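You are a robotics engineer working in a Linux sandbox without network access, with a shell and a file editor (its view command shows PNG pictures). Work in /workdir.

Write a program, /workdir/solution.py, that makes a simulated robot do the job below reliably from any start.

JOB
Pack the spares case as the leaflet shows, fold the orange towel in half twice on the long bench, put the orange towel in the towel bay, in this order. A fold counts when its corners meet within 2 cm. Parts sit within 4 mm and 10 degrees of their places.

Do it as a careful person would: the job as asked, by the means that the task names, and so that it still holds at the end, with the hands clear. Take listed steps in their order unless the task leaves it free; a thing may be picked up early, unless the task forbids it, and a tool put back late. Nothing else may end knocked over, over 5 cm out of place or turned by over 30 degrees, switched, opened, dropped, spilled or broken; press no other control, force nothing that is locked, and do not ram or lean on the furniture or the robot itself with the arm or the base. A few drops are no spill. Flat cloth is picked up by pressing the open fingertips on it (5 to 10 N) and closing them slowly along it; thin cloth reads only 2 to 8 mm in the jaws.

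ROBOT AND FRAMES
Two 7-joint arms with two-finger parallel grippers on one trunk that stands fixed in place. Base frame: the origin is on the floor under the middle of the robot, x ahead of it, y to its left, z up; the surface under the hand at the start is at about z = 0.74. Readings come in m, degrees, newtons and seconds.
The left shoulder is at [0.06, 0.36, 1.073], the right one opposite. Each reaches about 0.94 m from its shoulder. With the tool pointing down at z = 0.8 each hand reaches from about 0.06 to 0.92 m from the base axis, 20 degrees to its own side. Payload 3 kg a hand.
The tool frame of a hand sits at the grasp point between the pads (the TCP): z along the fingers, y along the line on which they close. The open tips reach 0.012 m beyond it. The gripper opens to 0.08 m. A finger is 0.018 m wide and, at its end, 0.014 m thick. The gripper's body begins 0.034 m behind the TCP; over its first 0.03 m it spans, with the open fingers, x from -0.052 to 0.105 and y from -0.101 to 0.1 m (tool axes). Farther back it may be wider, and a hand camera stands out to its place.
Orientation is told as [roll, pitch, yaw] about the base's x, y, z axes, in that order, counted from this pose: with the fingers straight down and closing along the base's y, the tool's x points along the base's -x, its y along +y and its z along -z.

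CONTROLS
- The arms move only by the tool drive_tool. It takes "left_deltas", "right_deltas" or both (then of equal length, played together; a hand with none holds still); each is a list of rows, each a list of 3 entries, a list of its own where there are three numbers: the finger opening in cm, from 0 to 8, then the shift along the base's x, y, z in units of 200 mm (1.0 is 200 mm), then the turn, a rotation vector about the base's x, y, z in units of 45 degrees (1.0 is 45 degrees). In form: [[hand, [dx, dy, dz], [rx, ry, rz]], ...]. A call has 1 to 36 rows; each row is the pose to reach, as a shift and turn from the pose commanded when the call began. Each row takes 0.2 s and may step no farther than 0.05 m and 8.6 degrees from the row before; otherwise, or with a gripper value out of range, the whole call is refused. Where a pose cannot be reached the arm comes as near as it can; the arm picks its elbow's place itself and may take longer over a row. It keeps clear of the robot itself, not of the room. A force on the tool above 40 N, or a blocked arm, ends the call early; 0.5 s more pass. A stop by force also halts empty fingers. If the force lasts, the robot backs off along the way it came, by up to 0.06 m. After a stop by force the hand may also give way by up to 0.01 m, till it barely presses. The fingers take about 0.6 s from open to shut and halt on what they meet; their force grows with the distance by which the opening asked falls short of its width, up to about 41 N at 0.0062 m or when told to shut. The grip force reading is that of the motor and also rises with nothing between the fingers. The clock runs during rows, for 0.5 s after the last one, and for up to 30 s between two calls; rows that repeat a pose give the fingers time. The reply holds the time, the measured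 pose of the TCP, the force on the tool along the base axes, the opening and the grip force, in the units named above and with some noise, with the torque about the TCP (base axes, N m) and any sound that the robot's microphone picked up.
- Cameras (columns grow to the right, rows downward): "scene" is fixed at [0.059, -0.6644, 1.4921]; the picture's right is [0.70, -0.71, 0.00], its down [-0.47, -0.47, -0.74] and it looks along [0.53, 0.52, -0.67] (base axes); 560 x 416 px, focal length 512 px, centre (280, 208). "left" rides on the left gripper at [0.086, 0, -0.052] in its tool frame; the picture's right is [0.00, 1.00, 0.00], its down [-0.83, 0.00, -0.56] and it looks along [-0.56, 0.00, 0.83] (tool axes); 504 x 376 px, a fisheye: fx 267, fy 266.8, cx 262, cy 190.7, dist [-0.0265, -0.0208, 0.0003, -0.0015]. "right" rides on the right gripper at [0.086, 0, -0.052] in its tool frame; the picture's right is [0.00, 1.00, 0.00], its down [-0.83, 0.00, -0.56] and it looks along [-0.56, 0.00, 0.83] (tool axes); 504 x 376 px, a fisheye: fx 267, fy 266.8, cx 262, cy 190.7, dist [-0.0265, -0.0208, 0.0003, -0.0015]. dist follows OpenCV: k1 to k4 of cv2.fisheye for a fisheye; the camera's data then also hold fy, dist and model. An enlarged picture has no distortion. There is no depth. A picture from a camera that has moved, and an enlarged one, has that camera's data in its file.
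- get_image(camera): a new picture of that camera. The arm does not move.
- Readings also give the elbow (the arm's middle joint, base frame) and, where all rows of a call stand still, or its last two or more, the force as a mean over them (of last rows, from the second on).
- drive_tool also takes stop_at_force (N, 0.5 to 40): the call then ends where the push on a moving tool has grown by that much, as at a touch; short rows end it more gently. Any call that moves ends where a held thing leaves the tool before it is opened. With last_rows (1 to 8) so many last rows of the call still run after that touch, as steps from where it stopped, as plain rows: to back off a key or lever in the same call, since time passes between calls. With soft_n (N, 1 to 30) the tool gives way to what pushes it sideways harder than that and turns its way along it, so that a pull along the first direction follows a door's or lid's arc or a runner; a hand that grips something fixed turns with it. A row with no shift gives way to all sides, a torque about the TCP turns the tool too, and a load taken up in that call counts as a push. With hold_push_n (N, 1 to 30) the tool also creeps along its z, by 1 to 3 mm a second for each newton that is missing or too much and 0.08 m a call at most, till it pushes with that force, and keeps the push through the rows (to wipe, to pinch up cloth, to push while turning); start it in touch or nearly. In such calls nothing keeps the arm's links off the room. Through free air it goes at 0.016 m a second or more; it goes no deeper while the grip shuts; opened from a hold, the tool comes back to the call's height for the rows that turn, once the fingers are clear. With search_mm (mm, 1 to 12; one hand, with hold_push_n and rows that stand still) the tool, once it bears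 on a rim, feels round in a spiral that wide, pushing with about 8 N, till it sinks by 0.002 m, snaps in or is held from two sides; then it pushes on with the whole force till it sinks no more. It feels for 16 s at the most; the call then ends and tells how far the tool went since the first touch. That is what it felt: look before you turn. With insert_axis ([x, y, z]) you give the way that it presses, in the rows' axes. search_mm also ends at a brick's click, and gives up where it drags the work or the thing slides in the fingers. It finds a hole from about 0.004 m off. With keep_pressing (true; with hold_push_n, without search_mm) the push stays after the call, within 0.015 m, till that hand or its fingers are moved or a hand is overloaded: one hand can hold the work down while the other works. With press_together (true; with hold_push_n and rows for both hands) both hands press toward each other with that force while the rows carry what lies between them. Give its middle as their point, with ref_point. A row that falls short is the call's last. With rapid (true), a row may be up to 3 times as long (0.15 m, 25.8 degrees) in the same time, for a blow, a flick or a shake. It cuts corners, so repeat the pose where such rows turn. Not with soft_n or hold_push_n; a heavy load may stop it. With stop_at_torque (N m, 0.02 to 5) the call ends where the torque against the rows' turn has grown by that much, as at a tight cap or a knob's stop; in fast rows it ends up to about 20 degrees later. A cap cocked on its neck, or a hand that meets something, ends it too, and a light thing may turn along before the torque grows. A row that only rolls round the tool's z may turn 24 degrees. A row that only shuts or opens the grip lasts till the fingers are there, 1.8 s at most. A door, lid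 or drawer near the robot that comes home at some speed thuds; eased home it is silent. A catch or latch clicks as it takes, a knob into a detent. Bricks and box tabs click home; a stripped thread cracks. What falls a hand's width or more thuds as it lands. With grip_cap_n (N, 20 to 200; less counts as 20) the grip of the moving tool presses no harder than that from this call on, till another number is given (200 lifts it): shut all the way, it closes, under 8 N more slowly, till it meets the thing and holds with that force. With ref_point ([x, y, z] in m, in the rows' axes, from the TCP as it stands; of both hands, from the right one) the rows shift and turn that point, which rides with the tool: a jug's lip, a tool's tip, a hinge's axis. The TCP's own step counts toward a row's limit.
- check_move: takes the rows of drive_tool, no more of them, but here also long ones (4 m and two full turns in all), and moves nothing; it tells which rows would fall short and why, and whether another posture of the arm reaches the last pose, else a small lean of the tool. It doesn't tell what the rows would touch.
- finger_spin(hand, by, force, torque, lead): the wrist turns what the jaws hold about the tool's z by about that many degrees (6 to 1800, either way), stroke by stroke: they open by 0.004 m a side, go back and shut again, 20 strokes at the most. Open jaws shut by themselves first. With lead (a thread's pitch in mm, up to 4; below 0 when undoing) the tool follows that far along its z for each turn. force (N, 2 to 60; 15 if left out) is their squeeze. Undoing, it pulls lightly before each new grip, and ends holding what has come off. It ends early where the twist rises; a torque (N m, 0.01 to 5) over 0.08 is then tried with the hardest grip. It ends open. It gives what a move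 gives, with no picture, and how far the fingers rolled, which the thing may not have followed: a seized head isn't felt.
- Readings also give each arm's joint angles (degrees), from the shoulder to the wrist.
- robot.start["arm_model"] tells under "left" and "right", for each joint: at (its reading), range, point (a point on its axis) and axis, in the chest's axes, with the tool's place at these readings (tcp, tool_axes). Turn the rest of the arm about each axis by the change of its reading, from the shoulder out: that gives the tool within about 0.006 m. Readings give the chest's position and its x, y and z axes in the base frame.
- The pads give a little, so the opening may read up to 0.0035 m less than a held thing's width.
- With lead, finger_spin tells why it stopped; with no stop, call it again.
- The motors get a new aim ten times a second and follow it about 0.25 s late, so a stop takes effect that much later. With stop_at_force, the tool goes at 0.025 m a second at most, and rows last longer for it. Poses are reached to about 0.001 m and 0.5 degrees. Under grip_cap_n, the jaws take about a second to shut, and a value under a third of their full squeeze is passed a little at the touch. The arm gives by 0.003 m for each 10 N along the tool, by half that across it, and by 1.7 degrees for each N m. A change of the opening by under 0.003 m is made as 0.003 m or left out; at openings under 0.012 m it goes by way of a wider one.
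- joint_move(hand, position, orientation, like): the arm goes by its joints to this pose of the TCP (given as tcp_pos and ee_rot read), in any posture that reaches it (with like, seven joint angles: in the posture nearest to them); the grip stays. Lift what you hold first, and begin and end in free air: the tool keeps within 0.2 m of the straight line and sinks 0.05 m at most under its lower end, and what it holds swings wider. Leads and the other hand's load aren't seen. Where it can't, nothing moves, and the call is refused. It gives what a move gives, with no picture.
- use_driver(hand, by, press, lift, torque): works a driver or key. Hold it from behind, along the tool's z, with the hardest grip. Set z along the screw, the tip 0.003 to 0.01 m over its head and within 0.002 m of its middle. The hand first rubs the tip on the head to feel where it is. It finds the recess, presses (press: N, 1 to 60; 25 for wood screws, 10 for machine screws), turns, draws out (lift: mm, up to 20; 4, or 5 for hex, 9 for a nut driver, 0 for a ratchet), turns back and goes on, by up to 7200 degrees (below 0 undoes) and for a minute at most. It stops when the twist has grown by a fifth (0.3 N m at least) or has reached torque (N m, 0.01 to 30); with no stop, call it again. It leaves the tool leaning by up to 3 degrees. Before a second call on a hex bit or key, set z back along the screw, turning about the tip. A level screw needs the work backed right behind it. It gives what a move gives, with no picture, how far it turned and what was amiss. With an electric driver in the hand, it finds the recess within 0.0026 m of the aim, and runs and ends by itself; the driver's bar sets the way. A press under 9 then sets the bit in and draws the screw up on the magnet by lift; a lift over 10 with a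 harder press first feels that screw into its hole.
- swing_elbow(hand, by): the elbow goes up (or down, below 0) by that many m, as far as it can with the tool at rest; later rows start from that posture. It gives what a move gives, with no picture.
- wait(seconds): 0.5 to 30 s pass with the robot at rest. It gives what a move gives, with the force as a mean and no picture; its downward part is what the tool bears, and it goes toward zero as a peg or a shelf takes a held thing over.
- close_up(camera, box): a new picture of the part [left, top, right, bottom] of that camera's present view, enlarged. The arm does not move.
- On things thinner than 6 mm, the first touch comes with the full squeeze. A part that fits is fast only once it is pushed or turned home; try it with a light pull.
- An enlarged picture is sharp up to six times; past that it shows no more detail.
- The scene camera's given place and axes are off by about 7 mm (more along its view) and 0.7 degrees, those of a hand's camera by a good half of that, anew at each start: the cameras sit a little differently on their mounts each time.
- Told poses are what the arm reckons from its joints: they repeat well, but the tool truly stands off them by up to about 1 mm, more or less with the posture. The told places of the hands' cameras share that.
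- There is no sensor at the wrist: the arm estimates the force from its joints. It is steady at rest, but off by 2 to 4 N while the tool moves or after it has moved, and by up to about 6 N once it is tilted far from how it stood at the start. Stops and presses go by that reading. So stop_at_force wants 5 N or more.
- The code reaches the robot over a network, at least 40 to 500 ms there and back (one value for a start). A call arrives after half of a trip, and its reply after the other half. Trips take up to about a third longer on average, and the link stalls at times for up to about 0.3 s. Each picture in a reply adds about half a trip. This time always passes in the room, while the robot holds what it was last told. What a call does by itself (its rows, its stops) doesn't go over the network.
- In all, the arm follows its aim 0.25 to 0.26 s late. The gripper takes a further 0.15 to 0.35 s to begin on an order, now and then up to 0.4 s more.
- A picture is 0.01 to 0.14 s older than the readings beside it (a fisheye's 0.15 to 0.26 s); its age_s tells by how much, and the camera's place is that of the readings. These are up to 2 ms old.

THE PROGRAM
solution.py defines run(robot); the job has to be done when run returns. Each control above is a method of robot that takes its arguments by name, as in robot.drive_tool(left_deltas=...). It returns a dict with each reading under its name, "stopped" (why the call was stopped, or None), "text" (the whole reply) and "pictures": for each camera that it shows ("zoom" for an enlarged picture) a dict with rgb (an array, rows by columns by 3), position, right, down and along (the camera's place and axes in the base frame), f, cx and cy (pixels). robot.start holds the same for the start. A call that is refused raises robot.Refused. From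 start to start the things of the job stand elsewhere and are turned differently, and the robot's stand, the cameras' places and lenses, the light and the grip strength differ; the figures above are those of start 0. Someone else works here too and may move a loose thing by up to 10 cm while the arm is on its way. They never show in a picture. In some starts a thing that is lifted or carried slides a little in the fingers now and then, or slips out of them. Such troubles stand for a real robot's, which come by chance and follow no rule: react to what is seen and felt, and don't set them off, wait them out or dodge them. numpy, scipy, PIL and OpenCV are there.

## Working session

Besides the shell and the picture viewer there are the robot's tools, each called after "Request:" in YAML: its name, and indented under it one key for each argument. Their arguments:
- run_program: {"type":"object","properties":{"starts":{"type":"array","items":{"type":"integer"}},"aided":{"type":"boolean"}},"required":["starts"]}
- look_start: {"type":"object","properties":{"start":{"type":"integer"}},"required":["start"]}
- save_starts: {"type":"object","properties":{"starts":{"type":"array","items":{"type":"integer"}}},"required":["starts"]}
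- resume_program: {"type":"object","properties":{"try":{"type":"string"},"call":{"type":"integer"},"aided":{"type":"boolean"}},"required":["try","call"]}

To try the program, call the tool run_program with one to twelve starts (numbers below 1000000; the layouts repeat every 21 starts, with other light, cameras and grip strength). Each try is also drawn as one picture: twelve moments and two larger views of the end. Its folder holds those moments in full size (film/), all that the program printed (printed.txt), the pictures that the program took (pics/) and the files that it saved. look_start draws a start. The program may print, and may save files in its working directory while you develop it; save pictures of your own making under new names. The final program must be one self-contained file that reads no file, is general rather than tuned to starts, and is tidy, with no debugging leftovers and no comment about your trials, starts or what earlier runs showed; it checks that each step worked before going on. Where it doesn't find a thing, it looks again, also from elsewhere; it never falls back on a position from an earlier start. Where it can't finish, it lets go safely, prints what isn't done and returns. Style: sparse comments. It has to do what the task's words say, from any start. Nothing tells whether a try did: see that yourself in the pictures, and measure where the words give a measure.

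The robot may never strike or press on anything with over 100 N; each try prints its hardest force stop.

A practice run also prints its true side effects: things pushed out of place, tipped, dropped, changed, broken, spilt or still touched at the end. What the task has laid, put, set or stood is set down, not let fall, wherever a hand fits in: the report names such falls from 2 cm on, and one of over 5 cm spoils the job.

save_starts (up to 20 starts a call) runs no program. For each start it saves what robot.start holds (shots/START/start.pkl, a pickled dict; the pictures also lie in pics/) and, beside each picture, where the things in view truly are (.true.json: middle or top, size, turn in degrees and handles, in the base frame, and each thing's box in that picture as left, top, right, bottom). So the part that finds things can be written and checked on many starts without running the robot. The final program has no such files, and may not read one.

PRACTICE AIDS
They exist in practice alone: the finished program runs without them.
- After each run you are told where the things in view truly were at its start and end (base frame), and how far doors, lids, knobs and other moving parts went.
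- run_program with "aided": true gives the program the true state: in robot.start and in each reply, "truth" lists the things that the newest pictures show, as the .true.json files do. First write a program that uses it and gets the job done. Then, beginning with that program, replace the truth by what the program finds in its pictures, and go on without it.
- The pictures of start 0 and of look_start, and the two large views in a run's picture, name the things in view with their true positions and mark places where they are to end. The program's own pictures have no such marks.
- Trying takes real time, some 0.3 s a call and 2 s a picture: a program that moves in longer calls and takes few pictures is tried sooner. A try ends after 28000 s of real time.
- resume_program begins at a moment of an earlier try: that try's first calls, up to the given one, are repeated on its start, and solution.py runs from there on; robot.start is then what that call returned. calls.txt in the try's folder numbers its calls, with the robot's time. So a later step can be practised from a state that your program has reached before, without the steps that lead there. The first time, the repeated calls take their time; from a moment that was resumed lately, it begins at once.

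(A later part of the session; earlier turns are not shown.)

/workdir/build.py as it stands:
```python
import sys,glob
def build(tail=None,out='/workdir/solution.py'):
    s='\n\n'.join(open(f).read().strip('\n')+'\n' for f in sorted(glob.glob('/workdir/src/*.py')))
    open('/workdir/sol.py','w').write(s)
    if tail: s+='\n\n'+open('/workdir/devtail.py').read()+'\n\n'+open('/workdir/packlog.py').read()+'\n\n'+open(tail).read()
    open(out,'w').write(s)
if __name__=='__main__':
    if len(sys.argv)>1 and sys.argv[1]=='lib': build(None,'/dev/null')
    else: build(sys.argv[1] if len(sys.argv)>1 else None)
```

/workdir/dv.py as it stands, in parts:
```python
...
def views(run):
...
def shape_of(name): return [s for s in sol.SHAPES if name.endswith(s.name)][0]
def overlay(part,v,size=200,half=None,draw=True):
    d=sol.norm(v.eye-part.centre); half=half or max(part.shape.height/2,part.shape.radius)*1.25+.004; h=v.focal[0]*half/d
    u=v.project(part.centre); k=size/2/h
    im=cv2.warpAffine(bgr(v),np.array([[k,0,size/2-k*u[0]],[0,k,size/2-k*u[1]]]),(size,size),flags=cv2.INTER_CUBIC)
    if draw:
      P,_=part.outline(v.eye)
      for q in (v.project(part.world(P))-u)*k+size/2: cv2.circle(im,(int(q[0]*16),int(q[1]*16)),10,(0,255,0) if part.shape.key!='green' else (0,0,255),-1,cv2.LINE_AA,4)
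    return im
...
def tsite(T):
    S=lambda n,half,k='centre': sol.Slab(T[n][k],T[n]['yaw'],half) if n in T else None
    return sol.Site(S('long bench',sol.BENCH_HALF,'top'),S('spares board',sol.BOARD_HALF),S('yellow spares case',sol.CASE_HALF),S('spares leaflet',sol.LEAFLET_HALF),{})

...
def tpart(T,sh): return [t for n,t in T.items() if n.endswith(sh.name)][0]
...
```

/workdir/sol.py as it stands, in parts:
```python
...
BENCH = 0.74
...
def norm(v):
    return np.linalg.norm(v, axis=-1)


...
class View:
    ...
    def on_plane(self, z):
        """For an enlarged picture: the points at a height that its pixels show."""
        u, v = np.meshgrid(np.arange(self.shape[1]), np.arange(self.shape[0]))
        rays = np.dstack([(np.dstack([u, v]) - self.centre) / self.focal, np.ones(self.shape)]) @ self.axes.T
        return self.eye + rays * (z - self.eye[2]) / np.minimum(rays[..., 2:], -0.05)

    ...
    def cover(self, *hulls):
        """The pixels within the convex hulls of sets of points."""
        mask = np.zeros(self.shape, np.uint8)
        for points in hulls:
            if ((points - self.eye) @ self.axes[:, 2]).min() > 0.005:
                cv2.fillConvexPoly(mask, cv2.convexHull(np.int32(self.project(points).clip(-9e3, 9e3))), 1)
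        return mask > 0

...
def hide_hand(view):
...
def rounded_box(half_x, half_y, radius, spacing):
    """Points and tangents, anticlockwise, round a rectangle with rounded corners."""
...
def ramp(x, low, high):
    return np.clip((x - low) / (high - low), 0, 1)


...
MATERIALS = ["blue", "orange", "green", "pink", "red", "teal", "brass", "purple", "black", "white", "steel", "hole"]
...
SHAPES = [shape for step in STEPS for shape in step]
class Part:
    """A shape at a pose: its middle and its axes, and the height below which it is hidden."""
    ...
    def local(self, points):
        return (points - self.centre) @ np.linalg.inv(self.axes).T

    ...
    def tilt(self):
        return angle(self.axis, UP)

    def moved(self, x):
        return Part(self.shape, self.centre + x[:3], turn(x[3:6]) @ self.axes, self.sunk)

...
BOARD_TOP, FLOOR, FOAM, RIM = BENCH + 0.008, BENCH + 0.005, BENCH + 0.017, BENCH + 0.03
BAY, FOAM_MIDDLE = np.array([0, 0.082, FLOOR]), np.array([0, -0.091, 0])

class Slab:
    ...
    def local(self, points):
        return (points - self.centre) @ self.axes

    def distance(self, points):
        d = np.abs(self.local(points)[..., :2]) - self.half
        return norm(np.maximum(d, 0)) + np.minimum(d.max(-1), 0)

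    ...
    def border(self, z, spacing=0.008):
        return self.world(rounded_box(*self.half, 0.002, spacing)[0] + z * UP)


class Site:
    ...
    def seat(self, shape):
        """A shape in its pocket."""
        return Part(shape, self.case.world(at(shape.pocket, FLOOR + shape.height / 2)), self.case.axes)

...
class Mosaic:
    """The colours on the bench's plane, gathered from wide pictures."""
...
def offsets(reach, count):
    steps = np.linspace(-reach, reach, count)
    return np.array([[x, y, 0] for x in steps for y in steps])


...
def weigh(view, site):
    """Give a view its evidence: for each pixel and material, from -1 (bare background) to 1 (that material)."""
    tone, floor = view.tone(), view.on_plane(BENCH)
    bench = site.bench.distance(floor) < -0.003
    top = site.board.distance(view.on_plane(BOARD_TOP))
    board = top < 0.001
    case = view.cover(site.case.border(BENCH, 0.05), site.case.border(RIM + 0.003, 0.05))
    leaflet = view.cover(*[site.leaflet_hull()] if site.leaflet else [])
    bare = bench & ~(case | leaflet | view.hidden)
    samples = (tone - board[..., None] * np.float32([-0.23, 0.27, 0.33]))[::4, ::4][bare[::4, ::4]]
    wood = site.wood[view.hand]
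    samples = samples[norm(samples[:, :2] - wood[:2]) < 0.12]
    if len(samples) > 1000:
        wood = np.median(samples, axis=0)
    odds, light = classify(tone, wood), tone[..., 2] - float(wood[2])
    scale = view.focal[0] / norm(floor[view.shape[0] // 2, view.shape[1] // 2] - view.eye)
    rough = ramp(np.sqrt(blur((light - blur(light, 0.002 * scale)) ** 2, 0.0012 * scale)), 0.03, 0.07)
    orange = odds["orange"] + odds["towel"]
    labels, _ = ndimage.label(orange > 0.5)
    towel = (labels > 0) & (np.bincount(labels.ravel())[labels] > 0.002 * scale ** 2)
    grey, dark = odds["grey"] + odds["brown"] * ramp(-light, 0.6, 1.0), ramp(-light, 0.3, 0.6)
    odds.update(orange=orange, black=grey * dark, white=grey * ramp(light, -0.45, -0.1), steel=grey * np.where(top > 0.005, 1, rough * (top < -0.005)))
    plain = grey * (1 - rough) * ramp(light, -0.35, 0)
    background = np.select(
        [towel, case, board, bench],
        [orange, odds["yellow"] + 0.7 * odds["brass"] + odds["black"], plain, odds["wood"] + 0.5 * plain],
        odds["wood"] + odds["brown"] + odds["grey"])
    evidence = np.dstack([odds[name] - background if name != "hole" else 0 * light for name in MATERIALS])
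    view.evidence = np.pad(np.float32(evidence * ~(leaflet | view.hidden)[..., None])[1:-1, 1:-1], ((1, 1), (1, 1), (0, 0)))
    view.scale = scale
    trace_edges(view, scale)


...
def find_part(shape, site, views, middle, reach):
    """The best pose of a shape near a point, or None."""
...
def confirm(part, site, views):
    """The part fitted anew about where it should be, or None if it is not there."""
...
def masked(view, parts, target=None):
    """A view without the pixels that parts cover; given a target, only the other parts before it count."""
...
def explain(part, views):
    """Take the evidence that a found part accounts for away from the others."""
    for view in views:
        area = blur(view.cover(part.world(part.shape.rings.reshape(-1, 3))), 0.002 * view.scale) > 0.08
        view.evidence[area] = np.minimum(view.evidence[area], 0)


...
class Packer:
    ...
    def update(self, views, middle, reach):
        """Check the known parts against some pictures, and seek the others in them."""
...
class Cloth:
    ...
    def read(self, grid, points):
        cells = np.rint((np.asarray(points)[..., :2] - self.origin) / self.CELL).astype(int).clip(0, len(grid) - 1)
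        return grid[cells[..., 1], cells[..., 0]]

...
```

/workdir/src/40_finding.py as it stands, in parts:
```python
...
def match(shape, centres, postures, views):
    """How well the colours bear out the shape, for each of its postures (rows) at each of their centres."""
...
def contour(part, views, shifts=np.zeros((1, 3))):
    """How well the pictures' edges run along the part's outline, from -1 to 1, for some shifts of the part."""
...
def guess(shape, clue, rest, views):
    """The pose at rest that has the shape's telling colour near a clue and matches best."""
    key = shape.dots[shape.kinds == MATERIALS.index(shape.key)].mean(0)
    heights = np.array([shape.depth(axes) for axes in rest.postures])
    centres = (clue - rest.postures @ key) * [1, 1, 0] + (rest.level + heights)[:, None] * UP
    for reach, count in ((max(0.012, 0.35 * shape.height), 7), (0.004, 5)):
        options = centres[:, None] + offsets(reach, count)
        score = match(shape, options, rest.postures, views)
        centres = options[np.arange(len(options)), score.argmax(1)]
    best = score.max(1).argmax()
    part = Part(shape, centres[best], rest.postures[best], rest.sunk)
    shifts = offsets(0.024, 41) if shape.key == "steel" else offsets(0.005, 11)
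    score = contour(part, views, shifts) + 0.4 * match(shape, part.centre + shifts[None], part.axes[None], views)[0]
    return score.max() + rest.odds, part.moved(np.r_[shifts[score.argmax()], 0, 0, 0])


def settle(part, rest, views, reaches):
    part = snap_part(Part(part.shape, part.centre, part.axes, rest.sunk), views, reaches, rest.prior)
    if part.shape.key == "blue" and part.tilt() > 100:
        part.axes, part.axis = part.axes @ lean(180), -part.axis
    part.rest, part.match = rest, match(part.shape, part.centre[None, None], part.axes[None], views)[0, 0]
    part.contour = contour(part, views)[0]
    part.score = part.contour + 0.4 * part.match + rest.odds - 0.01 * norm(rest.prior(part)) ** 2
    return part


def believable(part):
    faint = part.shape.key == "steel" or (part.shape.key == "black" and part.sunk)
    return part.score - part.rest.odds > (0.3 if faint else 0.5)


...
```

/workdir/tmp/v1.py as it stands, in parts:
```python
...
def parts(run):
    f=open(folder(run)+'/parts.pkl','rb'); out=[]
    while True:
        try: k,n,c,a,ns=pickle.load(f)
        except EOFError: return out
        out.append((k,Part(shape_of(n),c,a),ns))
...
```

View /workdir/tmp/o.png

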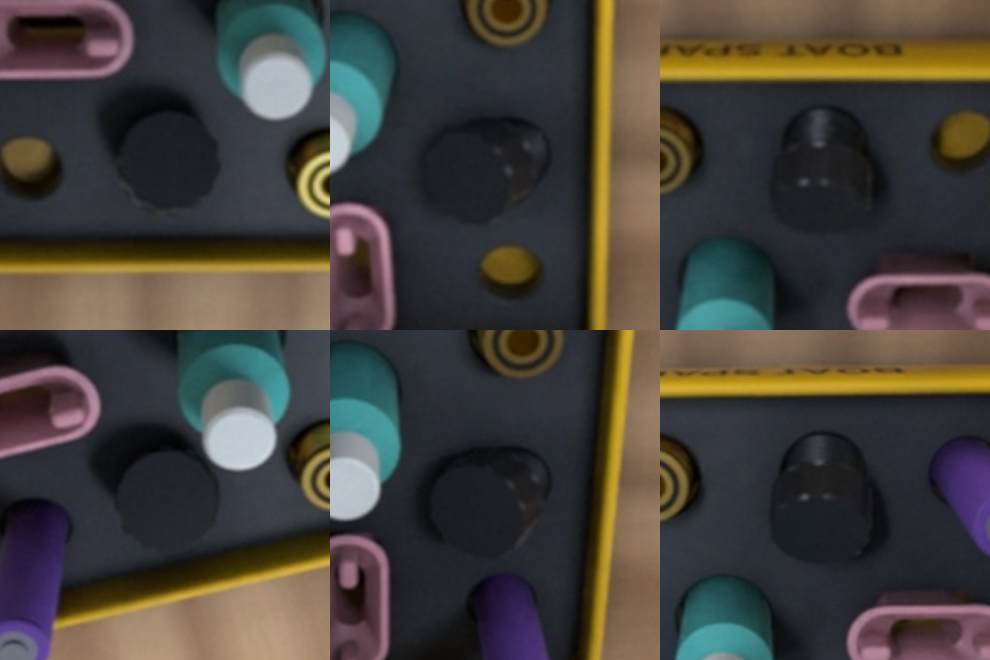

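```bash
cd /workdir && cat src/12_colours.py src/50_planning.py; cat tmp/f2.py
```

```text
# ---------------------------------------------------------------- telling materials by their colour

# Log ratios of red and of blue to green, relative to grey, and log brightness, relative to the bench's wood.
COLOURS = {
    "wood": (0.23, -0.27, 0.0), "grey": (0.0, 0.0, 0.0), "yellow": (0.26, -1.43, -0.2), "towel": (0.55, -0.5, -0.3),
    "brown": (0.25, -0.1, -1.3), "blue": (-0.43, 0.48, -0.3), "orange": (0.66, -0.78, -0.2),
    "green": (-0.73, -0.43, -0.45), "pink": (0.38, 0.07, -0.15), "red": (1.27, -0.11, -0.6),
    "teal": (-0.62, -0.03, -0.2), "brass": (0.22, -0.75, -0.45), "purple": (0.35, 0.64, -0.45),
}


def blur(image, sigma):
    return cv2.GaussianBlur(np.float32(image), (0, 0), sigma)


def ramp(x, low, high):
    return np.clip((x - low) / (high - low), 0, 1)


def wood_tone(tones):
    """The tone of the wood among samples of which it makes up a good part."""
    warm = tones[(tones[:, 0] > 0.05) & (tones[:, 0] - tones[:, 1] > 0.2) & (tones[:, 1] > -0.6)]
    if len(warm) < 0.02 * len(tones) + 10:
        raise Trouble("the bench is not in sight")
    return np.median(warm[warm[:, 0] <= np.percentile(warm[:, 0], 60)], axis=0)


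def classify(tone, wood):
    """How likely each colour is at each pixel."""
    u, v, light = (tone[..., k] - float(wood[k] - COLOURS["wood"][k]) for k in range(3))
    odds = {}
    for name, (cu, cv, brightness) in COLOURS.items():
        depth = float(np.hypot(cu, cv))
        cu, cv = (cu / depth, cv / depth) if depth else (1.0, 0.0)
        along, across = (0.09, 0.05) if name == "wood" else (0.06 + 0.24 * depth, 0.06 + 0.07 * depth)
        spread = 1.2 if name == "grey" else 0.5
        odds[name] = np.exp(-0.5 * (((u * cu + v * cv - depth) / along) ** 2 + ((v * cu - u * cv) / across) ** 2
                                    + ((light - brightness) / spread) ** 2).clip(0, 60)) / (along * across * spread)
    total = sum(odds.values()) + 0.02
    return {name: odd / total for name, odd in odds.items()}
# ---------------------------------------------------------------- planning how to move a part

def hand_skin():
    """Points on the shut gripper, and the way each of them goes as it opens."""
    points, ways = [], []
    for k, (low, high) in enumerate(hand_boxes(0)):
        spacing = 0.006 if k < 4 else 0.011 if k in (4, 6, 7, 8) else 0.02
        grid = np.array(list(itertools.product(*[np.linspace(a, b, int((b - a) / spacing) + 2) for a, b in zip(low, high)])))
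        grid = grid[(grid == high).any(1) | (grid == low)[:, :2].any(1)]
        points.append(grid)
        ways.append(np.tile([0, 0.5 * np.sign(low[1] + high[1]) * (k < 4), 0], (len(grid), 1)))
    return np.float32(np.concatenate(points)), np.float32(np.concatenate(ways))


class Terrain:
    """The height of all that is on the bench but one part, with a narrow and with a wide margin round it."""
    CELL, CORNER, SIZE = 0.001, np.array([0.0, -1.0]), (1800, 1300)
    SKIN, WAYS = hand_skin()

    def __init__(self, site, without):
        height = np.full(self.SIZE, BENCH, np.float32)

        def paint(points):
            cells = np.int32((points[:, :2] - self.CORNER) / self.CELL)
            cv2.fillConvexPoly(height, cv2.convexHull(cells), float(points[:, 2].max()))

        paint(site.board.corners(BOARD_TOP))
        paint(site.case.corners(RIM))
        paint(site.case.world(box_corners([-0.094, -0.171, FOAM], [0.094, -0.011, FOAM])))
        paint(site.case.world(box_corners([-0.093, -0.006, FLOOR], [0.093, 0.171, FLOOR])))
        pieces = [part.world(shape.rings[i:i + 2].reshape(-1, 3)) for shape, part in site.parts.items()
                  if shape is not without for i in range(len(shape.materials))]
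        part = site.parts[without]
        if len(site.towel):
            on_top = norm((site.towel - part.centre)[:, :2]).min() < 0.03
            pieces.append(site.towel * [1, 1, 0] + (part.bottom() - 0.008 if on_top else BENCH + 0.06) * UP)
        if site.leaflet:
            pieces += [site.leaflet.world(box_corners([-0.225, -0.11 + 0.134 * t, 0], [0.225, 0.11, BENCH + 0.03 + 0.265 * t]))
                       for t in np.linspace(0, 1, 10)]
        for piece in sorted(pieces, key=lambda piece: piece[:, 2].max()):
            paint(piece)
        self.heights = np.dstack([cv2.dilate(height, cv2.getStructuringElement(cv2.MORPH_ELLIPSE, (size, size)))
                                  for size in (3, 11)])

    def headroom(self, points):
        cells = np.int32((points[..., :2] - np.float32(self.CORNER)) / self.CELL)
        under = self.heights[cells[..., 1].clip(0, self.SIZE[0] - 1), cells[..., 0].clip(0, self.SIZE[1] - 1)]
        return (points[..., 2:] - under).min(-2)

    def clearance(self, p, R, openings):
        """For stacks of poses: how far the hand could sink, with the narrow and with the wide margin."""
        points = self.SKIN + np.float32(openings).reshape(-1, 1, 1) * self.WAYS
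        return self.headroom(points @ np.float32(R).transpose(0, 2, 1) + np.float32(p)[:, None])

    def cost(self, hand, p, R, openings, lenient=False):
        """For stacks of poses that the hand comes down to: a cost, infinite where it cannot."""
        load = np.maximum(strain(hand, p, R, 0.202), strain(hand, p * [1, 1, 0] + SAFE * UP, R, 0.202))
        cost = np.where((load < 0.85 + 0.1 * lenient) & (R[:, 2, 2] < -0.3), np.maximum(load - 0.45, 0) ** 2 * 3, np.inf)
        for chunk in np.array_split(np.nonzero(cost < np.inf)[0], len(p) // 500 + 1):
            narrow, wide = self.clearance(p[chunk], R[chunk], openings[chunk]).T
            cost[chunk] += np.where(narrow > 0.0015 - 0.003 * lenient, 0.3 * ramp(wide, 0.003, 0)
                                    + 0.25 * ramp(narrow, 0.006, 0.0015) + ramp(narrow, 0.0015, -0.0015), np.inf)
        return cost


class Holds:
    """Ways to hold a shape: poses of the tool in its frame, the widths there and all over, and a cost for each."""

    def __init__(self, p, R, width, girth, cost):
        self.p, self.R, self.width, self.girth, self.cost = p, R, width, girth, cost

    def __getitem__(self, which):
        return Holds(self.p[which], self.R[which], self.width[which], self.girth[which], self.cost[which])

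    def above_bench(self, shape, axes):
        """Which holds keep the hand off the bench while the shape rests on it in some axes."""
        corners = np.concatenate([box_corners(*box) for box in hand_boxes(0.03)])
        lowest = self.p @ axes[2] + (axes[2] @ self.R @ corners.T).min(1)
        return lowest > 0.0015 - shape.depth(axes)

    def poses(self, centres, axes):
        """The tool's poses for each hold (rows) with the part in each of some poses."""
        return centres + np.einsum("mij,nj->nmi", axes, self.p), axes @ self.R[:, None]

    def costs(self, hand, terrain, centres, axes, play, lenient=False):
        p, R = self.poses(centres, axes)
        openings = np.repeat(self.girth + 2 * play, len(axes))
        return terrain.cost(hand, p.reshape(-1, 3), R.reshape(-1, 3, 3), openings, lenient).reshape(p.shape[:2])


def find_holds(shape, pitches, asides):
    """The holds at some angles to the shape's axis, with the TCP on the axis or some way back from it."""
    yaw, pitch, level, aside = np.array(list(itertools.product(
        [0] if shape.round else [0, 90], pitches, np.arange(0.008, shape.height + 0.009, 0.002) - shape.height / 2, asides))).T
    R = np.array([tool(*angles) for angles in zip(yaw, pitch)])
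    p = level[:, None] * UP - aside[:, None] * unit(R[..., 2] * [1, 1, 0])
    widths = 2 * (shape.widths[0] + shape.widths[1] * (yaw[:, None] > 0))
    girth = widths.max(1)
    x, _, z = np.moveaxis((shape.levels[:, None] * UP - p[:, None]) @ R, -1, 0)
    depth = np.min([0.009 - np.abs(x), TIP - z, z + 0.008], axis=0)
    width = (widths * (depth > -0.001)).max(1)
    touch = ramp(depth, 0.0005, 0.005) * (widths > width[:, None] - (0.007 if shape.soft else 0.0012))
    grip = np.minimum(touch.sum(1) * shape.height / len(shape.levels), 0.009)
    lever = np.abs(touch @ shape.levels) / (touch.sum(1) + 1e-6) * np.abs(np.sin(np.radians(pitch)))
    clear = hand_gaps(p, R, 0.08, shape.skin)[:, 4:].min(1) > 0.005
    grip = grip * clear * (width > 0.008) * (width > 0.5 * girth)
    slant = np.abs(pitch) * (np.abs(pitches).min() == 0)
    cost = 0.6 * (1 - grip / grip.max()) + 4 * lever + 8 * aside + 0.008 * slant + 0.3 * (yaw > 0)
    holds = Holds(p, R, width, girth, cost + 0.3 * (width < 0.75 * widths.max(1)))
    return holds[grip > (0.5 if shape.soft else 0.25) * grip.max()]


def turns(shape):
    """The turns about its axis that leave a shape as it is."""
    return np.array([spin(yaw) for yaw in range(0, 360, 15 if shape.round else 180)])


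def levelled(part):
    """The part with its y axis level, if it is round."""
    if not part.shape.round:
        return part.axes
    y = unit(np.cross(UP, part.axis)) if 3 < part.tilt() < 177 else unit(np.cross(part.axis, [1, 0, 0]))
    return np.c_[np.cross(y, part.axis), y, part.axis]


class Goals:
    """Poses in which a part may be let go, with a cost for each."""

    def __init__(self, centres, axes, cost, in_case):
        self.centres, self.axes = np.repeat(centres, len(axes), axis=0), np.tile(axes, (len(centres), 1, 1))
        self.cost, self.in_case, self.play = np.repeat(cost, len(axes)), in_case, 0.003 if in_case else 0.007

    def costs(self, hand, terrain, holds, lenient=False):
        return self.cost + holds.costs(hand, terrain, self.centres, self.axes, self.play, lenient)


def pocket_goals(site, shape):
    """In the pocket, or a little short of its floor where the fingers have no room."""
    seat, short = site.seat(shape), np.array([0, 0.003, 0.006, 0.008])
    return Goals(seat.centre + short[:, None] * UP, seat.axes @ turns(shape), 30 * short, True)


def bench_goals(site, shape, postures):
    """On free spots of the bench that the right hand reaches well."""
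    spots = site.spots(0.02)
    others = np.concatenate([site.towel] + [part.skin() for other, part in site.parts.items() if other is not shape])
    room = np.minimum(site.room(spots), norm(spots[:, None, :2] - others[::3, :2]).min(1))
    load = strain("right", spots + 0.04 * UP, np.tile(tool(45), (len(spots), 1, 1)))
    cost = 8 * np.maximum(0.075 - room, 0) + np.maximum(load - 0.4, 0) + 0.2 * norm(spots - at(site.board.centre, BENCH))
    chosen = []
    for i in np.argsort(cost):
        if room[i] > 0.035 and len(chosen) < 8 and all(norm(spots[i] - spots[k]) > 0.06 for k in chosen):
            chosen.append(i)
    axes = np.array([spin(yaw) @ R for yaw in range(0, 360, 20) for R in postures])
    return Goals(spots[chosen] + shape.depth(axes[0]) * UP, axes, cost[chosen], False)


class Move:
    """A hand, its hold on a part, its pose at the pick, and where the part is to go."""

    def __init__(self, cost, hand, hold, pose, goals, goal):
        self.cost, self.hand, self.hold, self.pose, self.goals, self.goal = cost, hand, hold, pose, goals, goal
        self.width, self.girth = hold.width[0], hold.girth[0]


def best_move(hand, terrain, part, holds, goals, shunned):
    """The cheapest way for a hand to take a part to one of some goals, or None."""
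    axes = levelled(part) @ turns(part.shape)
    p, R = holds.poses(part.centre, axes)
    picks = holds.cost[:, None] + holds.costs(hand, terrain, part.centre, axes, PLAY) + 0.4 * np.abs(R[..., 2, 1])
    for other in shunned:
        picks += 0.5 * (norm(p - other[0]) < 0.008) * (norm(R - other[1]).max(-1) < 0.4)
    best = None
    for i in np.argsort(picks.min(1))[:60]:
        if not picks[i].min() + goals.cost.min() < (best.cost if best else np.inf):
            break
        q, S = (stack[0] for stack in holds[[i]].poses(goals.centres, goals.axes))
        total = (picks[i][:, None] + goals.costs(hand, terrain, holds[[i]])
                 + 0.0005 * angle(R[i, :, None, :, 0], S[:, :, 0]))
        j, k = np.unravel_index(total.argmin(), total.shape)
        if total[j, k] < (best.cost if best else np.inf):
            best = Move(total[j, k], hand, holds[[i]], (p[i, j], R[i, j]), goals, (q[k], S[k]))
    return best


def plan_move(site, terrain, part, shunned):
    """Into the pocket if one move does it; else upright on the bench; else lying there, ready to be set upright."""
    shape, tilt = part.shape, part.tilt()
    standing, lying = [np.eye(3)], [lean(side) @ spin(0 if shape.round else 90) for side in (90, -90)]

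    def holds_for(postures, pitches, asides):
        holds = find_holds(shape, pitches, asides)
        return holds[np.any([holds.above_bench(shape, axes) for axes in postures], axis=0)]

    def options():
        righting = holds_for(standing, (55, 62, 70, -35, -40), np.arange(0, 0.0115, 0.0016))
        if tilt < 50:
            yield 0, ["right"], holds_for(standing, (0, 12, -12, 24, -24, 35), [0]), pocket_goals(site, shape)
            yield 1, SIDE, holds_for(standing, (0, 15, -15, 30, -30, 45), [0]), bench_goals(site, shape, standing)
            return
        if tilt < 125:
            yield 0, SIDE, righting, bench_goals(site, shape, standing)
        goals = bench_goals(site, shape, lying)
        ready = righting[np.any([righting.above_bench(shape, axes) for axes in lying], axis=0)]
        ready = ready[np.argsort(ready.cost)[:16]]
        goals.cost += np.min([ready.costs(hand, terrain, goals.centres, goals.axes, PLAY) for hand in SIDE], axis=(0, 1))
        pitches = (90, -90, 75, -75, 105, -105) if tilt < 125 else (145, 140, -125, -120)
        yield 1.5, SIDE, holds_for(lying, pitches, np.arange(0, 0.009, 0.002)), goals

    best, least = None, np.inf
    for penalty, hands, holds, goals in options():
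        for move in filter(None, [best_move(hand, terrain, part, holds, goals, shunned) for hand in hands]):
            if move.cost + penalty < least:
                best, least = move, move.cost + penalty
        if least < 1.25:
            break
    return best
import sys; sys.path.insert(0,'/workdir')
from dv import *
from sol import *
import time, sol
np.set_printoptions(precision=1,suppress=True)
bad=[]; n=0
for s in ([int(a) for a in sys.argv[1:]] or LAYOUTS):
    V,site,T=dataset(s); vs=V[10:16]; t=time.time()
    for v in vs: weigh(v,site)
    for sh in sorted(SHAPES,key=lambda sh:MATERIALS.index(sh.key)):
        p=find_part(sh,site,vs,site.board.centre,.36); tp=tpart(T,sh); n+=1
        if p is None: print(s,sh.name,'NONE'); continue
        explain(p,vs); e=norm(p.centre-tp['centre'])*1000; tilt=p.tilt()
        if sh.key=='blue': tilt=min(tilt,180-tilt)
        if e>3.5 or abs(tilt-tp['tilt'])>10 or p.score<.45:
            print(s,'%-16s err %.1f tilt %.0f/%d m %.2f s %.2f c %.2f sc %.2f'%(sh.name,e,tilt,tp["tilt"],p.match,p.support,p.contour,p.score),'<<<' if e>4 or abs(tilt-tp['tilt'])>10 else '')
            if e>4 or abs(tilt-tp['tilt'])>10:
                tr=Part(sh,tp['centre'],np.eye(3)); v=min(vs,key=lambda v:norm(v.project(tr.centre)-252)); v2=min(vs,key=lambda v:norm(v.project(p.centre)-252))
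                im=np.hstack([overlay(tr,v,100,draw=False),overlay(p,v2,100)]); cv2.putText(im,'%d'%s,(2,12),0,.45,(255,255,255),1); bad.append(im)
print(len(bad),'bad of',n,time.time()-t)
while len(bad)%6: bad.append(bad[0]*0)
if bad: cv2.imwrite('tmp/m.png',np.vstack([np.hstack(bad[i:i+6]) for i in range(0,len(bad),6)]))
```

```bash
cd /workdir && cat src/35_survey.py src/60_cloth.py
```

```text
# ---------------------------------------------------------------- surveying the bench

class Mosaic:
    """The colours on the bench's plane, gathered from wide pictures."""
    CELL = 0.005

    def __init__(self, views):
        x, y = np.meshgrid(np.arange(0, 1.3, self.CELL), np.arange(-1.1, 0.9, self.CELL), indexing="ij")
        self.points = np.dstack([x, y, np.full(x.shape, BENCH + 0.006)])
        self.views, self.maps, self.wood, total = views, dict.fromkeys(COLOURS, 0), {}, 1e-6
        for view in views:
            pixels = view.project(self.points)
            seen, tone = view.sees(pixels), view.sample(view.tone(), pixels)
            weight = np.float32(seen * (0.4 / norm(self.points - view.eye)) ** 6)
            wood = self.wood[view.hand] = wood_tone(tone[seen & (norm(self.points - [0.6, -0.15, BENCH]) < 0.45)])
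            for name, share in classify(tone, wood).items():
                self.maps[name] = self.maps[name] + weight * share
            total = total + weight
        self.seen = np.float32(total > 1e-3)
        self.maps = {name: share / total * self.seen for name, share in self.maps.items()}

    def best_place(self, half, yaws, pattern, allowed=True):
        """The slab on which a pattern, pairs of a map and its weights at local points, scores best; and its score."""
        cell = 2 * self.CELL
        steps = np.arange(-int(norm(np.array(half)) / cell) - 5, int(norm(np.array(half)) / cell) + 6) * cell
        grid, best = np.dstack([*np.meshgrid(steps, steps, indexing="ij"), np.zeros((len(steps),) * 2)]), (-np.inf,)
        for yaw in yaws:
            slab, score, mass = Slab([0, 0], yaw, half), 0, 0
            for image, weights in pattern(slab.local(grid), slab.distance(grid)):
                score += cv2.filter2D(blur(image, 1)[::2, ::2], -1, np.float32(weights), borderType=cv2.BORDER_CONSTANT)
                mass += np.abs(weights).sum()
            score = np.where(np.broadcast_to(allowed, self.seen.shape)[::2, ::2], score / mass, -1)
            best = max(best, (score.max(), yaw, score.argmax()))
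        return Slab(self.points[::2, ::2].reshape(-1, 3)[best[2]], best[1], half), best[0]

    def sign(self, *names):
        return 2 * sum(self.maps[name] for name in names) - self.seen


def band(d, low, high):
    return 1.0 * ((d > low) & (d < high))


def snap_slab(slab, views, outline, reaches, feature=None, mount=None, firm=False):
    """Fit a slab to its edges, and how well it fits. Given the camera's mount, refine that too, in place."""
    def placed(x):
        return Slab(slab.centre[:2] + x[:2], slab.yaw + np.degrees(x[2]), slab.half)

    def edges(x, view):
        return *outline(placed(x).local(view.eye)), view.eye[2] - BENCH + 0.03

    def project(x, view, points):
        if mount is not None:
            view.remount(mount + x[3:])
        return view.project(placed(x).world(points))

    def prior(x):
        if mount is None:
            return x / ([0.002, 0.002, 0.003] if firm else 0.03)
        fingers = (views[0].tool[0] - views[0].told[0]) @ views[0].told[1]
        return np.r_[x[:3] / 0.03, (x[3:6] + np.cross(x[6:], fingers)) / 0.0004, x[6:] / 0.006]

    x, support = snap(np.zeros(3 if mount is None else 9), views, edges, project, reaches, prior, feature)
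    if mount is not None:
        mount += x[3:]
        for view in views:
            view.remount(mount)
    return placed(x), mean_support(support)


def rectangle(half, z):
    points, tangents = rounded_box(*half, 0.002, 0.008)
    return lambda eye: (points + z * UP, tangents)


def yellowness(view):
    warm = view.colour()[..., :2].mean(-1)
    return 0.5 * (warm - view.colour()[..., 2]) / (warm + 0.2)


def foam_edges(empty):
    """The edges between the dark foam and the yellow case that show from an eye: in the empty pockets and round it."""
    def outline(eye):
        points, tangents = rounded_box(0.094, 0.08, 0.008, 0.004)
        facing = np.cross(tangents, unit((eye - points - FOAM_MIDDLE) * [1, 1, 0]))[:, 2]
        shown = (np.abs(tangents).max(1) > 0.999) & (np.abs(facing) > 0.1)
        found = [((points + FOAM_MIDDLE + np.where(facing > 0, FOAM, RIM)[:, None] * UP)[shown], -tangents[shown])]
        for shape in empty:
            middle, half = at(shape.pocket, 0), shape.pocket[2] + np.array([shape.stretch[0], 0])
            points, tangents = rounded_box(*half, half[1] if shape.round else 0.003, 0.002)
            far = np.cross(tangents, eye - points - middle)[:, 2] > 0
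            points = points + middle + np.where(far, FLOOR, FOAM)[:, None] * UP
            other, rim = (points + (eye - points) * ((z - points[:, 2]) / (eye - points)[:, 2])[:, None]
                          for z in (np.where(far, FOAM, FLOOR), RIM))
            shown = (norm((other - middle)[:, :2] / (half - 0.001)) < 1) & (
                np.abs(rim - FOAM_MIDDLE)[:, :2] < [0.092, 0.078]).all(1)
            found.append((points[shown], tangents[shown]))
        return tuple(np.concatenate(column) for column in zip(*found))
    return outline


def offsets(reach, count):
    steps = np.linspace(-reach, reach, count)
    return np.array([[x, y, 0] for x in steps for y in steps])


def fit_case(case, views, empty, reach, mount=None):
    """Search round a rough place of the case for its pockets and fit it to them."""
    outline, shifts, options = foam_edges(empty), offsets(reach, 2 * int(reach / 0.003) + 1), []
    edges = [(view, blur(yellowness(view), 2), *outline(case.local(view.eye))) for view in views]
    for yaw in case.yaw + np.linspace(-250, 250, 9) * reach:
        slab, score = Slab(case.world(FOAM_MIDDLE) - spin(yaw) @ FOAM_MIDDLE, yaw, CASE_HALF), 0
        for view, image, points, tangents in edges:
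            for side in (1, -1):
                beside = slab.world(points + side * 0.0025 * np.cross(UP, tangents))[::3]
                score += side * view.sample(image, view.project(beside + shifts[:, None])).sum(1)
        options.append((score.max(), Slab(slab.centre + shifts[score.argmax()], yaw, CASE_HALF)))
    rough = max(options, key=lambda option: option[0])[1]
    return snap_slab(rough, views, outline, [0.005, 0.003, 0.002, 0.0015], yellowness, mount)


def find_case(mosaic, bench):
    outside = bench.distance(mosaic.points) > 0
    yellow, grey = mosaic.sign("yellow", "brass"), np.where(outside, -1, mosaic.sign("grey", "brown"))
    case, score = mosaic.best_place(CASE_HALF, range(0, 360, 4), lambda p, d: [
        (yellow, band(d, -1, 0) * ((p[..., 1] > -0.01) | (d > -0.008)) - band(d, 0.008, 0.04)),
        (grey, 0.7 * band(d, -1, -0.008) * (p[..., 1] < -0.01))])
    if score < 0.45:
        raise Trouble("the case is not in sight")
    return case


def find_towel(mosaic, bench):
    orange = (mosaic.maps["towel"] + mosaic.maps["orange"] > 0.5) & (bench.distance(mosaic.points) < 0)
    labels, _ = ndimage.label(ndimage.binary_opening(orange, iterations=2))
    sizes = np.bincount(labels.ravel())[1:] * mosaic.CELL ** 2
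    if sizes.max(initial=0) < 0.004:
        raise Trouble("the towel is not in sight")
    return mosaic.points[labels == 1 + sizes.argmax()]


def find_site(mosaic):
    """The bench, the board, the case, the leaflet and the towel, as far as wide pictures tell."""
    views = mosaic.views
    wood, grey = mosaic.sign("wood"), mosaic.sign("grey")
    corner, _ = mosaic.best_place((0.4, BENCH_HALF[1]), range(-150, -29, 2), lambda p, d: [
        (wood, (band(d, -0.03, 0) - band(d, 0, 0.03)) * (p[..., 0] < 0.36) * (p[..., 1] < 0.3))])
    bench = Slab(corner.world([BENCH_HALF[0] - 0.4, 0, 0]), corner.yaw, BENCH_HALF)
    points, tangents = rounded_box(*BENCH_HALF, 0.002, 0.01)
    near = (points[:, 0] < 0) & (points[:, 1] < 0.2)
    bench, _ = snap_slab(bench, views, lambda eye: (points[near] + BENCH * UP, tangents[near]), [0.02, 0.01, 0.006])
    inside = bench.distance(mosaic.points) < 0
    board, score = mosaic.best_place(BOARD_HALF, range(0, 180, 3), lambda p, d: [
        (grey * inside, band(d, -1, 0)), (wood * inside, 1.5 * band(d, 0, 0.025))], inside)
    if score < 0.45:
        raise Trouble("the board is not in sight")
    case = find_case(mosaic, bench)
    board, _ = snap_slab(board, views, rectangle(BOARD_HALF, BOARD_TOP), [0.012, 0.006, 0.004])
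    free = inside & (board.distance(mosaic.points) > 0.03) & (case.distance(mosaic.points) > 0.03)
    leaflet, score = mosaic.best_place(LEAFLET_HALF, bench.yaw + np.arange(-45, 46, 3), lambda p, d: [
        (wood * free, (band(d, 0, 0.03) - band(d, -0.03, 0)) * (p[..., 1] < -0.06))], free)
    site = Site(bench, board, case, leaflet if score > 0.4 else None, mosaic.wood)
    site.towel = find_towel(mosaic, bench)
    return site


def overview(rig, aside=0.0):
    """Wide pictures of the bench from both hands."""
    views = []
    for x, y, pitch in ((0.44, 0.28, 20), (0.52, 0.2, -4)):
        rig.go({hand: [rig.over(hand), (np.array([x, y * side - 0.06 + aside, 1.15]), tool(0, pitch))]
                for hand, side in SIDE.items()}, rest=2)
        views += [rig.look(hand) for hand in SIDE]
    return views


def look_round(rig, find):
    """Find something in wide pictures, taking them from other places if need be."""
    for aside in (0, 0.1, -0.1):
        try:
            return find(Mosaic(overview(rig, aside)))
        except Trouble as trouble:
            last = trouble
    raise last


def circle(rig, hand, middle, distance, targets, radius):
    """Enlarged pictures of some targets from three sides of a point."""
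    rig.park(OTHER[hand])
    views, yaw = [], heading(middle - SHOULDER[hand])
    for side in (-85, 0, 85)[::SIDE[hand]]:
        eye = middle + distance * (0.92 * UP - 0.42 * bearing(yaw + side))
        rig.face(hand, eye, middle, yaw + side)
        views += [rig.look(hand, target, radius) for target in targets]
    return views
# ---------------------------------------------------------------- seeing the towel

class Corner:
    """A tip of the towel's outline: the directions and lengths of its two edges, and how like a real corner it is."""

    def __init__(self, point, ways, lengths, score):
        self.point, self.ways, self.lengths, self.score = point, ways, lengths, score
        self.inward = unit(ways[0] + ways[1])


class Cloth:
    """The towel from above: its outline, and its height over the bench from the parallax of its weave."""
    CELL, HALF, PITCH = 0.00125, 0.27, 0.002

    def __init__(self, views, middle, level):
        self.views = views
        steps = np.arange(-self.HALF, self.HALF, self.CELL)
        self.origin = middle[:2] - self.HALF
        self.xy = np.dstack(np.meshgrid(middle[0] + steps, middle[1] + steps))
        votes, sights, bench, weaves = 0, 0, True, []
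        for view in views:
            pixels = view.project(self.plane(level))
            seen = view.sees(pixels)
            tone = view.tone() - wood_tone(view.sample(view.tone(), pixels)[seen])
            orange = (tone[..., 0] > 0.15) & (tone[..., 1] < 0.05) & (tone[..., 1] > -0.75)
            wood = norm(tone[..., :2]) < 0.1
            plain = ndimage.binary_erosion(orange, iterations=3) | ndimage.binary_erosion(wood, iterations=5)
            grey = np.log(np.float32(view.rgb).mean(-1) + 5)
            weaves.append(np.tanh((blur(grey, 0.7) - blur(grey, 2.2)) / 0.015) * (plain & ~view.hidden))
            votes += seen * view.sample(np.float32(orange), pixels)
            sights += seen
            bench &= seen & (view.sample(np.float32(wood), pixels) > 0.5)
        mask = cv2.morphologyEx(np.uint8(votes > 0.6 * sights), cv2.MORPH_OPEN, np.ones((3, 3)))
        contours, _ = cv2.findContours(mask, cv2.RETR_EXTERNAL, cv2.CHAIN_APPROX_NONE)
        contour = max(contours, key=cv2.contourArea, default=None)
        self.area = 0 if contour is None else cv2.contourArea(contour) * self.CELL ** 2
        if self.area < 0.004:
            raise Trouble("the towel is not in sight")
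        self.mask = cv2.drawContours(np.zeros_like(mask), [contour], 0, 1, -1) > 0
        self.whole = not (ndimage.binary_dilation(self.mask, iterations=3) & ~ndimage.binary_erosion(sights > 0)).any()
        self.centre = at(self.xy[self.mask].mean(0), BENCH)
        self.outline = self.trace(self.origin + contour[:, 0] * self.CELL)
        self.height = self.relief(views, weaves, ndimage.binary_erosion(bench, iterations=16))
        self.corners = self.find_corners()

    def plane(self, height):
        return np.dstack([self.xy, np.full(self.xy.shape[:2], BENCH + height)])

    def trace(self, points):
        """Evenly spaced points, anticlockwise."""
        if cv2.contourArea(np.float32(points), True) < 0:
            points = points[::-1]
        points = ndimage.gaussian_filter1d(points, 1.2, axis=0, mode="wrap")
        run = np.r_[0, np.cumsum(norm(np.diff(points, axis=0)))]
        even = np.arange(0, run[-1], self.PITCH)
        return np.c_[np.interp(even, run, points[:, 0]), np.interp(even, run, points[:, 1]), np.full(len(even), BENCH)]

    def relief(self, views, weaves, wood):
        levels = np.arange(-0.008, 0.052, 0.0015)
        match = []
        for level in levels:
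            layers = [view.sample(weave, view.project(self.plane(level))) for view, weave in zip(views, weaves)]
            power = sum(layer ** 2 for layer in layers)
            agreement = blur(sum(layers) ** 2 - power, 3.2) / (blur(power, 3.2) + 0.05)
            match.append(agreement + 0.7 * blur(agreement, 8))
        match = np.array(match)
        fine = np.arange(levels[0], 0.008, 0.0002)
        on_wood = ndimage.map_coordinates(match[:, wood].sum(1), [(fine - levels[0]) / 0.0015])
        return ndimage.median_filter(levels[match.argmax(0)], 5) - fine[on_wood.argmax()]

    def read(self, grid, points):
        cells = np.rint((np.asarray(points)[..., :2] - self.origin) / self.CELL).astype(int).clip(0, len(grid) - 1)
        return grid[cells[..., 1], cells[..., 0]]

    def find_corners(self):
        line = self.outline
        ahead, behind = (unit(np.roll(line, -k, axis=0) - line) for k in (11, -11))
        tip = np.where(np.cross(ahead, behind)[:, 2] > 0, angle(ahead, behind), 180)
        corners = []
        for i in np.nonzero((tip < 128) & (tip == ndimage.minimum_filter1d(tip, 17, mode="wrap")))[0]:
            sides = [line[(i + sign * np.arange(140)) % len(line)] for sign in (1, -1)]
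            ways = [unit(side[13:20].mean(0) - side[3:8].mean(0)) for side in sides]
            point = line[i] - 0.001 * unit(ways[0] + ways[1])
            lengths, rough = [], 0
            for side, way, sign in zip(sides, ways, (1, -1)):
                along = unit(side[8:] - side[:-8])
                bent = angle(along[2:], unit(side[10:] - point)) > 28
                lengths.append(norm(side[(bent.argmax() if bent.any() else 130) + 6] - point))
                rough += np.abs((side[2:20] - point) @ np.cross(UP, way)).mean()
            patch = [point + a * ways[0] + b * ways[1] for a in (0.01, 0.02, 0.03) for b in (0.01, 0.02, 0.03)]
            thick = max(np.median(self.read(self.height, patch)) - 0.007, 0)
            score = np.exp(-((angle(*ways) - 90) / 20) ** 2 - (rough / 0.006) ** 2) / (1 + (thick / 0.005) ** 2)
            corners.append(Corner(point, ways, lengths, score))
        return corners

    def quad(self):
        """Corners of the four straight sides that fit the outline, and how far the outline strays from them."""
        line = self.outline[:, :2]
        box = cv2.boxPoints(cv2.minAreaRect(np.float32(line))).astype(float)
        sides = []
        for a, b in zip(box, np.roll(box, -1, axis=0)):
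            along = unit(b - a)
            run, off = (line - a) @ along / norm(b - a), np.abs((line - a) @ [-along[1], along[0]])
            near = line[(run > 0.1) & (run < 0.9) & (off < 0.03)]
            if len(near) < 10:
                return np.c_[box, np.full(4, BENCH)], 1.0
            vx, vy, x, y = cv2.fitLine(np.float32(near), cv2.DIST_L1, 0, 1e-4, 1e-3).ravel()
            sides.append([-vy, vx, vx * y - vy * x])
        sides = np.array(sides, float)
        corners = np.array([np.linalg.lstsq(sides[[i - 1, i], :2], sides[[i - 1, i], 2])[0] for i in range(4)])
        stray = max(norm(line - corners[:, None]).min(1).max(), np.abs(line @ sides[:, :2].T - sides[:, 2]).min(1).max())
        return np.c_[corners, np.full(4, BENCH)], stray

    def top_edge(self, origin, inward, along):
        """How far inward from a point the edge of the top layer lies: the first line met on the way out."""
        depths, slants = np.arange(0.07, -0.014, -0.0005), np.linspace(-0.35, 0.35, 15)
        run = np.linspace(0.008, 0.034, 30)
        points = origin + (depths[:, None] + slants[:, None, None] * run)[..., None] * inward + run[:, None] * along
        strength = 0
        for view in self.views:
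            tone = view.sample(view.tone(), view.project(points)).mean(2)
            strength += (ndimage.gaussian_filter1d(tone, 1.2, axis=1, order=1) ** 2).sum(-1)
        best = np.sqrt(strength.max(0) / len(self.views))
        peaks = (best == ndimage.maximum_filter1d(best, 13)) & (best > 0.026)
        return depths[peaks.argmax()]
```

```bash
cd /workdir && python3 - <<'E'
import re
f='src/40_finding.py'; s=open(f).read()
s=s.replace('''    case = view.cover(site.case.border(BENCH, 0.05), site.case.border(RIM + 0.003, 0.05))
''','''    case = np.minimum(site.case.distance(floor), site.case.distance(view.on_plane(RIM + 0.003))) < 0.001
    foam = (np.abs(site.case.local(view.on_plane(FOAM)) - FOAM_MIDDLE)[..., :2] < FOAM_HALF).all(-1)
''')
s=s.replace('''    grey, dark = odds["grey"] + odds["brown"] * ramp(-light, 0.6, 1.0), ramp(-light, 0.3, 0.6)
    odds.update(orange=orange, black=grey * dark, white=grey * ramp(light, -0.45, -0.1), steel=grey * np.where(top > 0.005, 1, rough * (top < -0.005)))
''','''    grey = odds["grey"] + odds["brown"] * ramp(-light, 0.6, 1.0)
    dark = grey * ramp(-light, 0.3, 0.6)
    shades = light[foam & (dark > 0.5) & ~view.hidden]
    padding = dark * foam * (ramp(light - np.percentile(shades, 65), -0.3, -0.12) if len(shades) > 2000 else 1)
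    odds.update(orange=orange, black=dark - padding, white=grey * ramp(light, -0.45, -0.1),
                steel=(grey - padding) * np.where(top > 0.005, 1, rough * (top < -0.005)))
''')
s=s.replace('odds["yellow"] + 0.7 * odds["brass"] + odds["black"], plain','odds["yellow"] + 0.7 * odds["brass"] + padding, plain')
open(f,'w').write(s)
f='src/30_site.py'; s=open(f).read()
s=s.replace("BAY, FOAM_MIDDLE = np.array([0, 0.082, FLOOR]), np.array([0, -0.091, 0])","BAY, FOAM_MIDDLE, FOAM_HALF = np.array([0, 0.082, FLOOR]), np.array([0, -0.091, 0]), np.array([0.094, 0.08])")
open(f,'w').write(s)
f='src/35_survey.py'; s=open(f).read()
s=s.replace("rounded_box(0.094, 0.08, 0.008, 0.004)","rounded_box(*FOAM_HALF, 0.008, 0.004)").replace("< [0.092, 0.078]).all(1)","< FOAM_HALF - 0.002).all(1)")
open(f,'w').write(s)
E
python3 build.py lib; cat > tmp/s2.py <<'E'
import sys; sys.path.insert(0,'/workdir')
from dv import *
from sol import *
def setup(run):
    A=views(run); m=Mosaic([v for v in A if v.by in('overview','<listcomp>')][:4]) if 0 else None
    for v in A: hide_hand(v)
    return A,Mosaic(A[6:10]).wood
def site_of(v,wood):
    site=tsite(v.truth); site.wood=wood; return site
if __name__=='__main__':
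  run=sys.argv[1]; A,wood=setup(run); sh=shape_of(sys.argv[2]); ims=[]
  for ns in sys.argv[3:]:
    V=[v for v in A if str(v.n) in ns.split(',')]; site=site_of(V[0],wood); t=tpart(V[-1].truth,sh)
    for v in V: weigh(v,site)
    for o in SHAPES:
        if o is not sh and norm(site.seat(o).centre-tpart(V[-1].truth,o)['centre'])<.005: site.parts[o]=site.seat(o); explain(site.parts[o],V)
    c=confirm(site.seat(sh),site,[masked(v,site.parts.values(),site.seat(sh)) for v in V])
    p=find_part(sh,site,V,np.array(t['centre']),.15)
    for k,q in (('confirm',c),('find',p)): print(ns,k,q and 'err %s tilt %.0f/%d sc %.2f con %.2f m %.2f odds %.2f'%(np.round((q.centre-t['centre'])*1000,1),q.tilt(),t['tilt'],q.score,q.contour,q.match,q.rest.odds))
    q=p or Part(sh,t['centre'],np.eye(3))
    for v in V:
        a=overlay(q,v,200,.05); rgb=v.rgb; v.rgb=np.uint8(np.dstack([v.evidence[...,MATERIALS.index(sh.key)]]*3)*127+128); ims.append(np.vstack([a,overlay(q,v,200,.05,False)])); v.rgb=rgb
  while len(ims)%6: ims.append(ims[0]*0)
  cv2.imwrite('tmp/o.png',np.vstack([np.hstack(ims[i:i+6]) for i in range(0,len(ims),6)]))
E
python3 tmp/s2.py 058_start8 "valve stopper" 176,178,180 277,279,281
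```

```text
176,178,180 confirm err [-0.3  2.2 -4.3] tilt 0/30 sc 0.62 con 0.30 m 0.69 odds 0.05
176,178,180 find err [ 1.9 -8.  -0.6] tilt 40/30 sc 0.65 con 0.43 m 0.93 odds -0.15
277,279,281 confirm err [ 0.   2.1 -4.6] tilt 0/30 sc 0.75 con 0.39 m 0.80 odds 0.05
277,279,281 find err [-0.7 -3.2 -3.1] tilt 0/30 sc 0.69 con 0.41 m 0.90 odds 0.05
```

View /workdir/tmp/o.png

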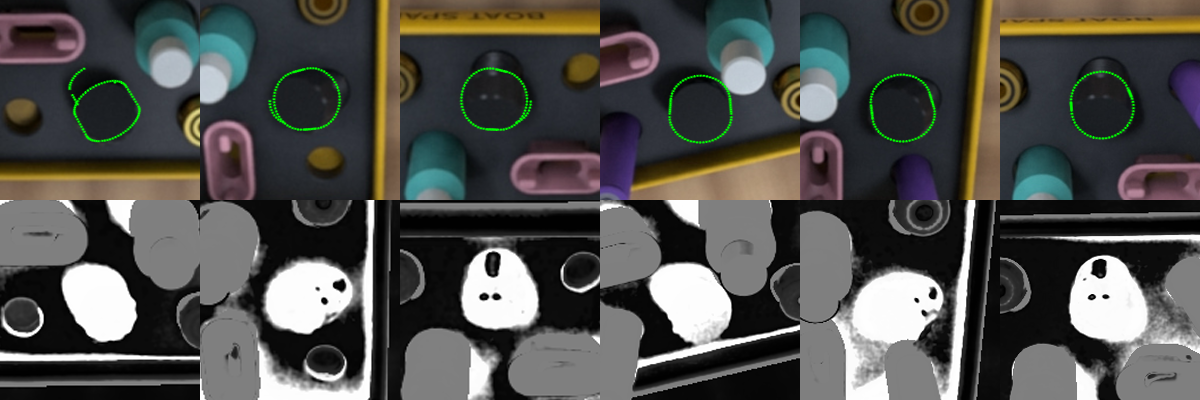

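```bash
cd /workdir && python3 - <<'E'
f='src/40_finding.py'; s=open(f).read()
old=s[s.index("    best = score.max(1).argmax()\n"):s.index("def settle(")]
new='''    shifts, found = offsets(0.024, 41) if shape.key == "steel" else offsets(0.005, 11), []
    for best in np.argsort(-score.max(1))[:9 if faint(shape, rest) and rest.sunk else 1]:
        part = Part(shape, centres[best], rest.postures[best], rest.sunk)
        fits = contour(part, views, shifts) + 0.4 * match(shape, part.centre + shifts[None], part.axes[None], views)[0]
        found.append((fits.max() + rest.odds, part.moved(np.r_[shifts[fits.argmax()], 0, 0, 0])))
    return max(found, key=lambda option: option[0])


'''
s=s.replace(old,new.replace("faint(shape, rest) and rest.sunk",'shape.key == "black" and rest.sunk'))
s=s.replace('''    faint = part.shape.key == "steel" or (part.shape.key == "black" and part.sunk)
    return part.score - part.rest.odds > (0.3 if faint else 0.5)''','''    return part.score - part.rest.odds > (0.3 if part.shape.key == "steel" else 0.5)''')
open(f,'w').write(s)
E
python3 build.py lib; time python3 tmp/s2.py 058_start8 "valve stopper" 176,178,180 277,279,281; cp tmp/o.png tmp/o1.png; python3 tmp/s2.py 058_start10 "valve stopper" 184 244,246,248; python3 tmp/s2.py 058_start1 "valve stopper" 387,389,391; python3 -c "
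import cv2,numpy as np
cv2.imwrite('/workdir/tmp/o.png',np.vstack([cv2.imread('/workdir/tmp/o1.png')[:200],cv2.imread('/workdir/tmp/o.png')]))"
```

```text
176,178,180 confirm err [-0.3  2.2 -4.3] tilt 0/30 sc 0.62 con 0.30 m 0.69 odds 0.05
176,178,180 find err [-1.1 -1.2 -0.4] tilt 26/30 sc 0.65 con 0.48 m 0.80 odds -0.15
277,279,281 confirm err [ 0.   2.1 -4.6] tilt 0/30 sc 0.75 con 0.39 m 0.80 odds 0.05
277,279,281 find err [-0.6  0.3  0.5] tilt 28/30 sc 0.73 con 0.54 m 0.84 odds -0.15
184 confirm None
184 find None
244,246,248 confirm err [-1.   1.7 -0. ] tilt 0/0 sc 0.75 con 0.46 m 0.64 odds 0.05
244,246,248 find err [-1.3  1.2 13.2] tilt 176/0 sc 0.44 con 0.35 m 0.60 odds -0.15
387,389,391 confirm None
387,389,391 find None
real	0m7.465s
user	0m7.347s
sys	0m0.311s
```

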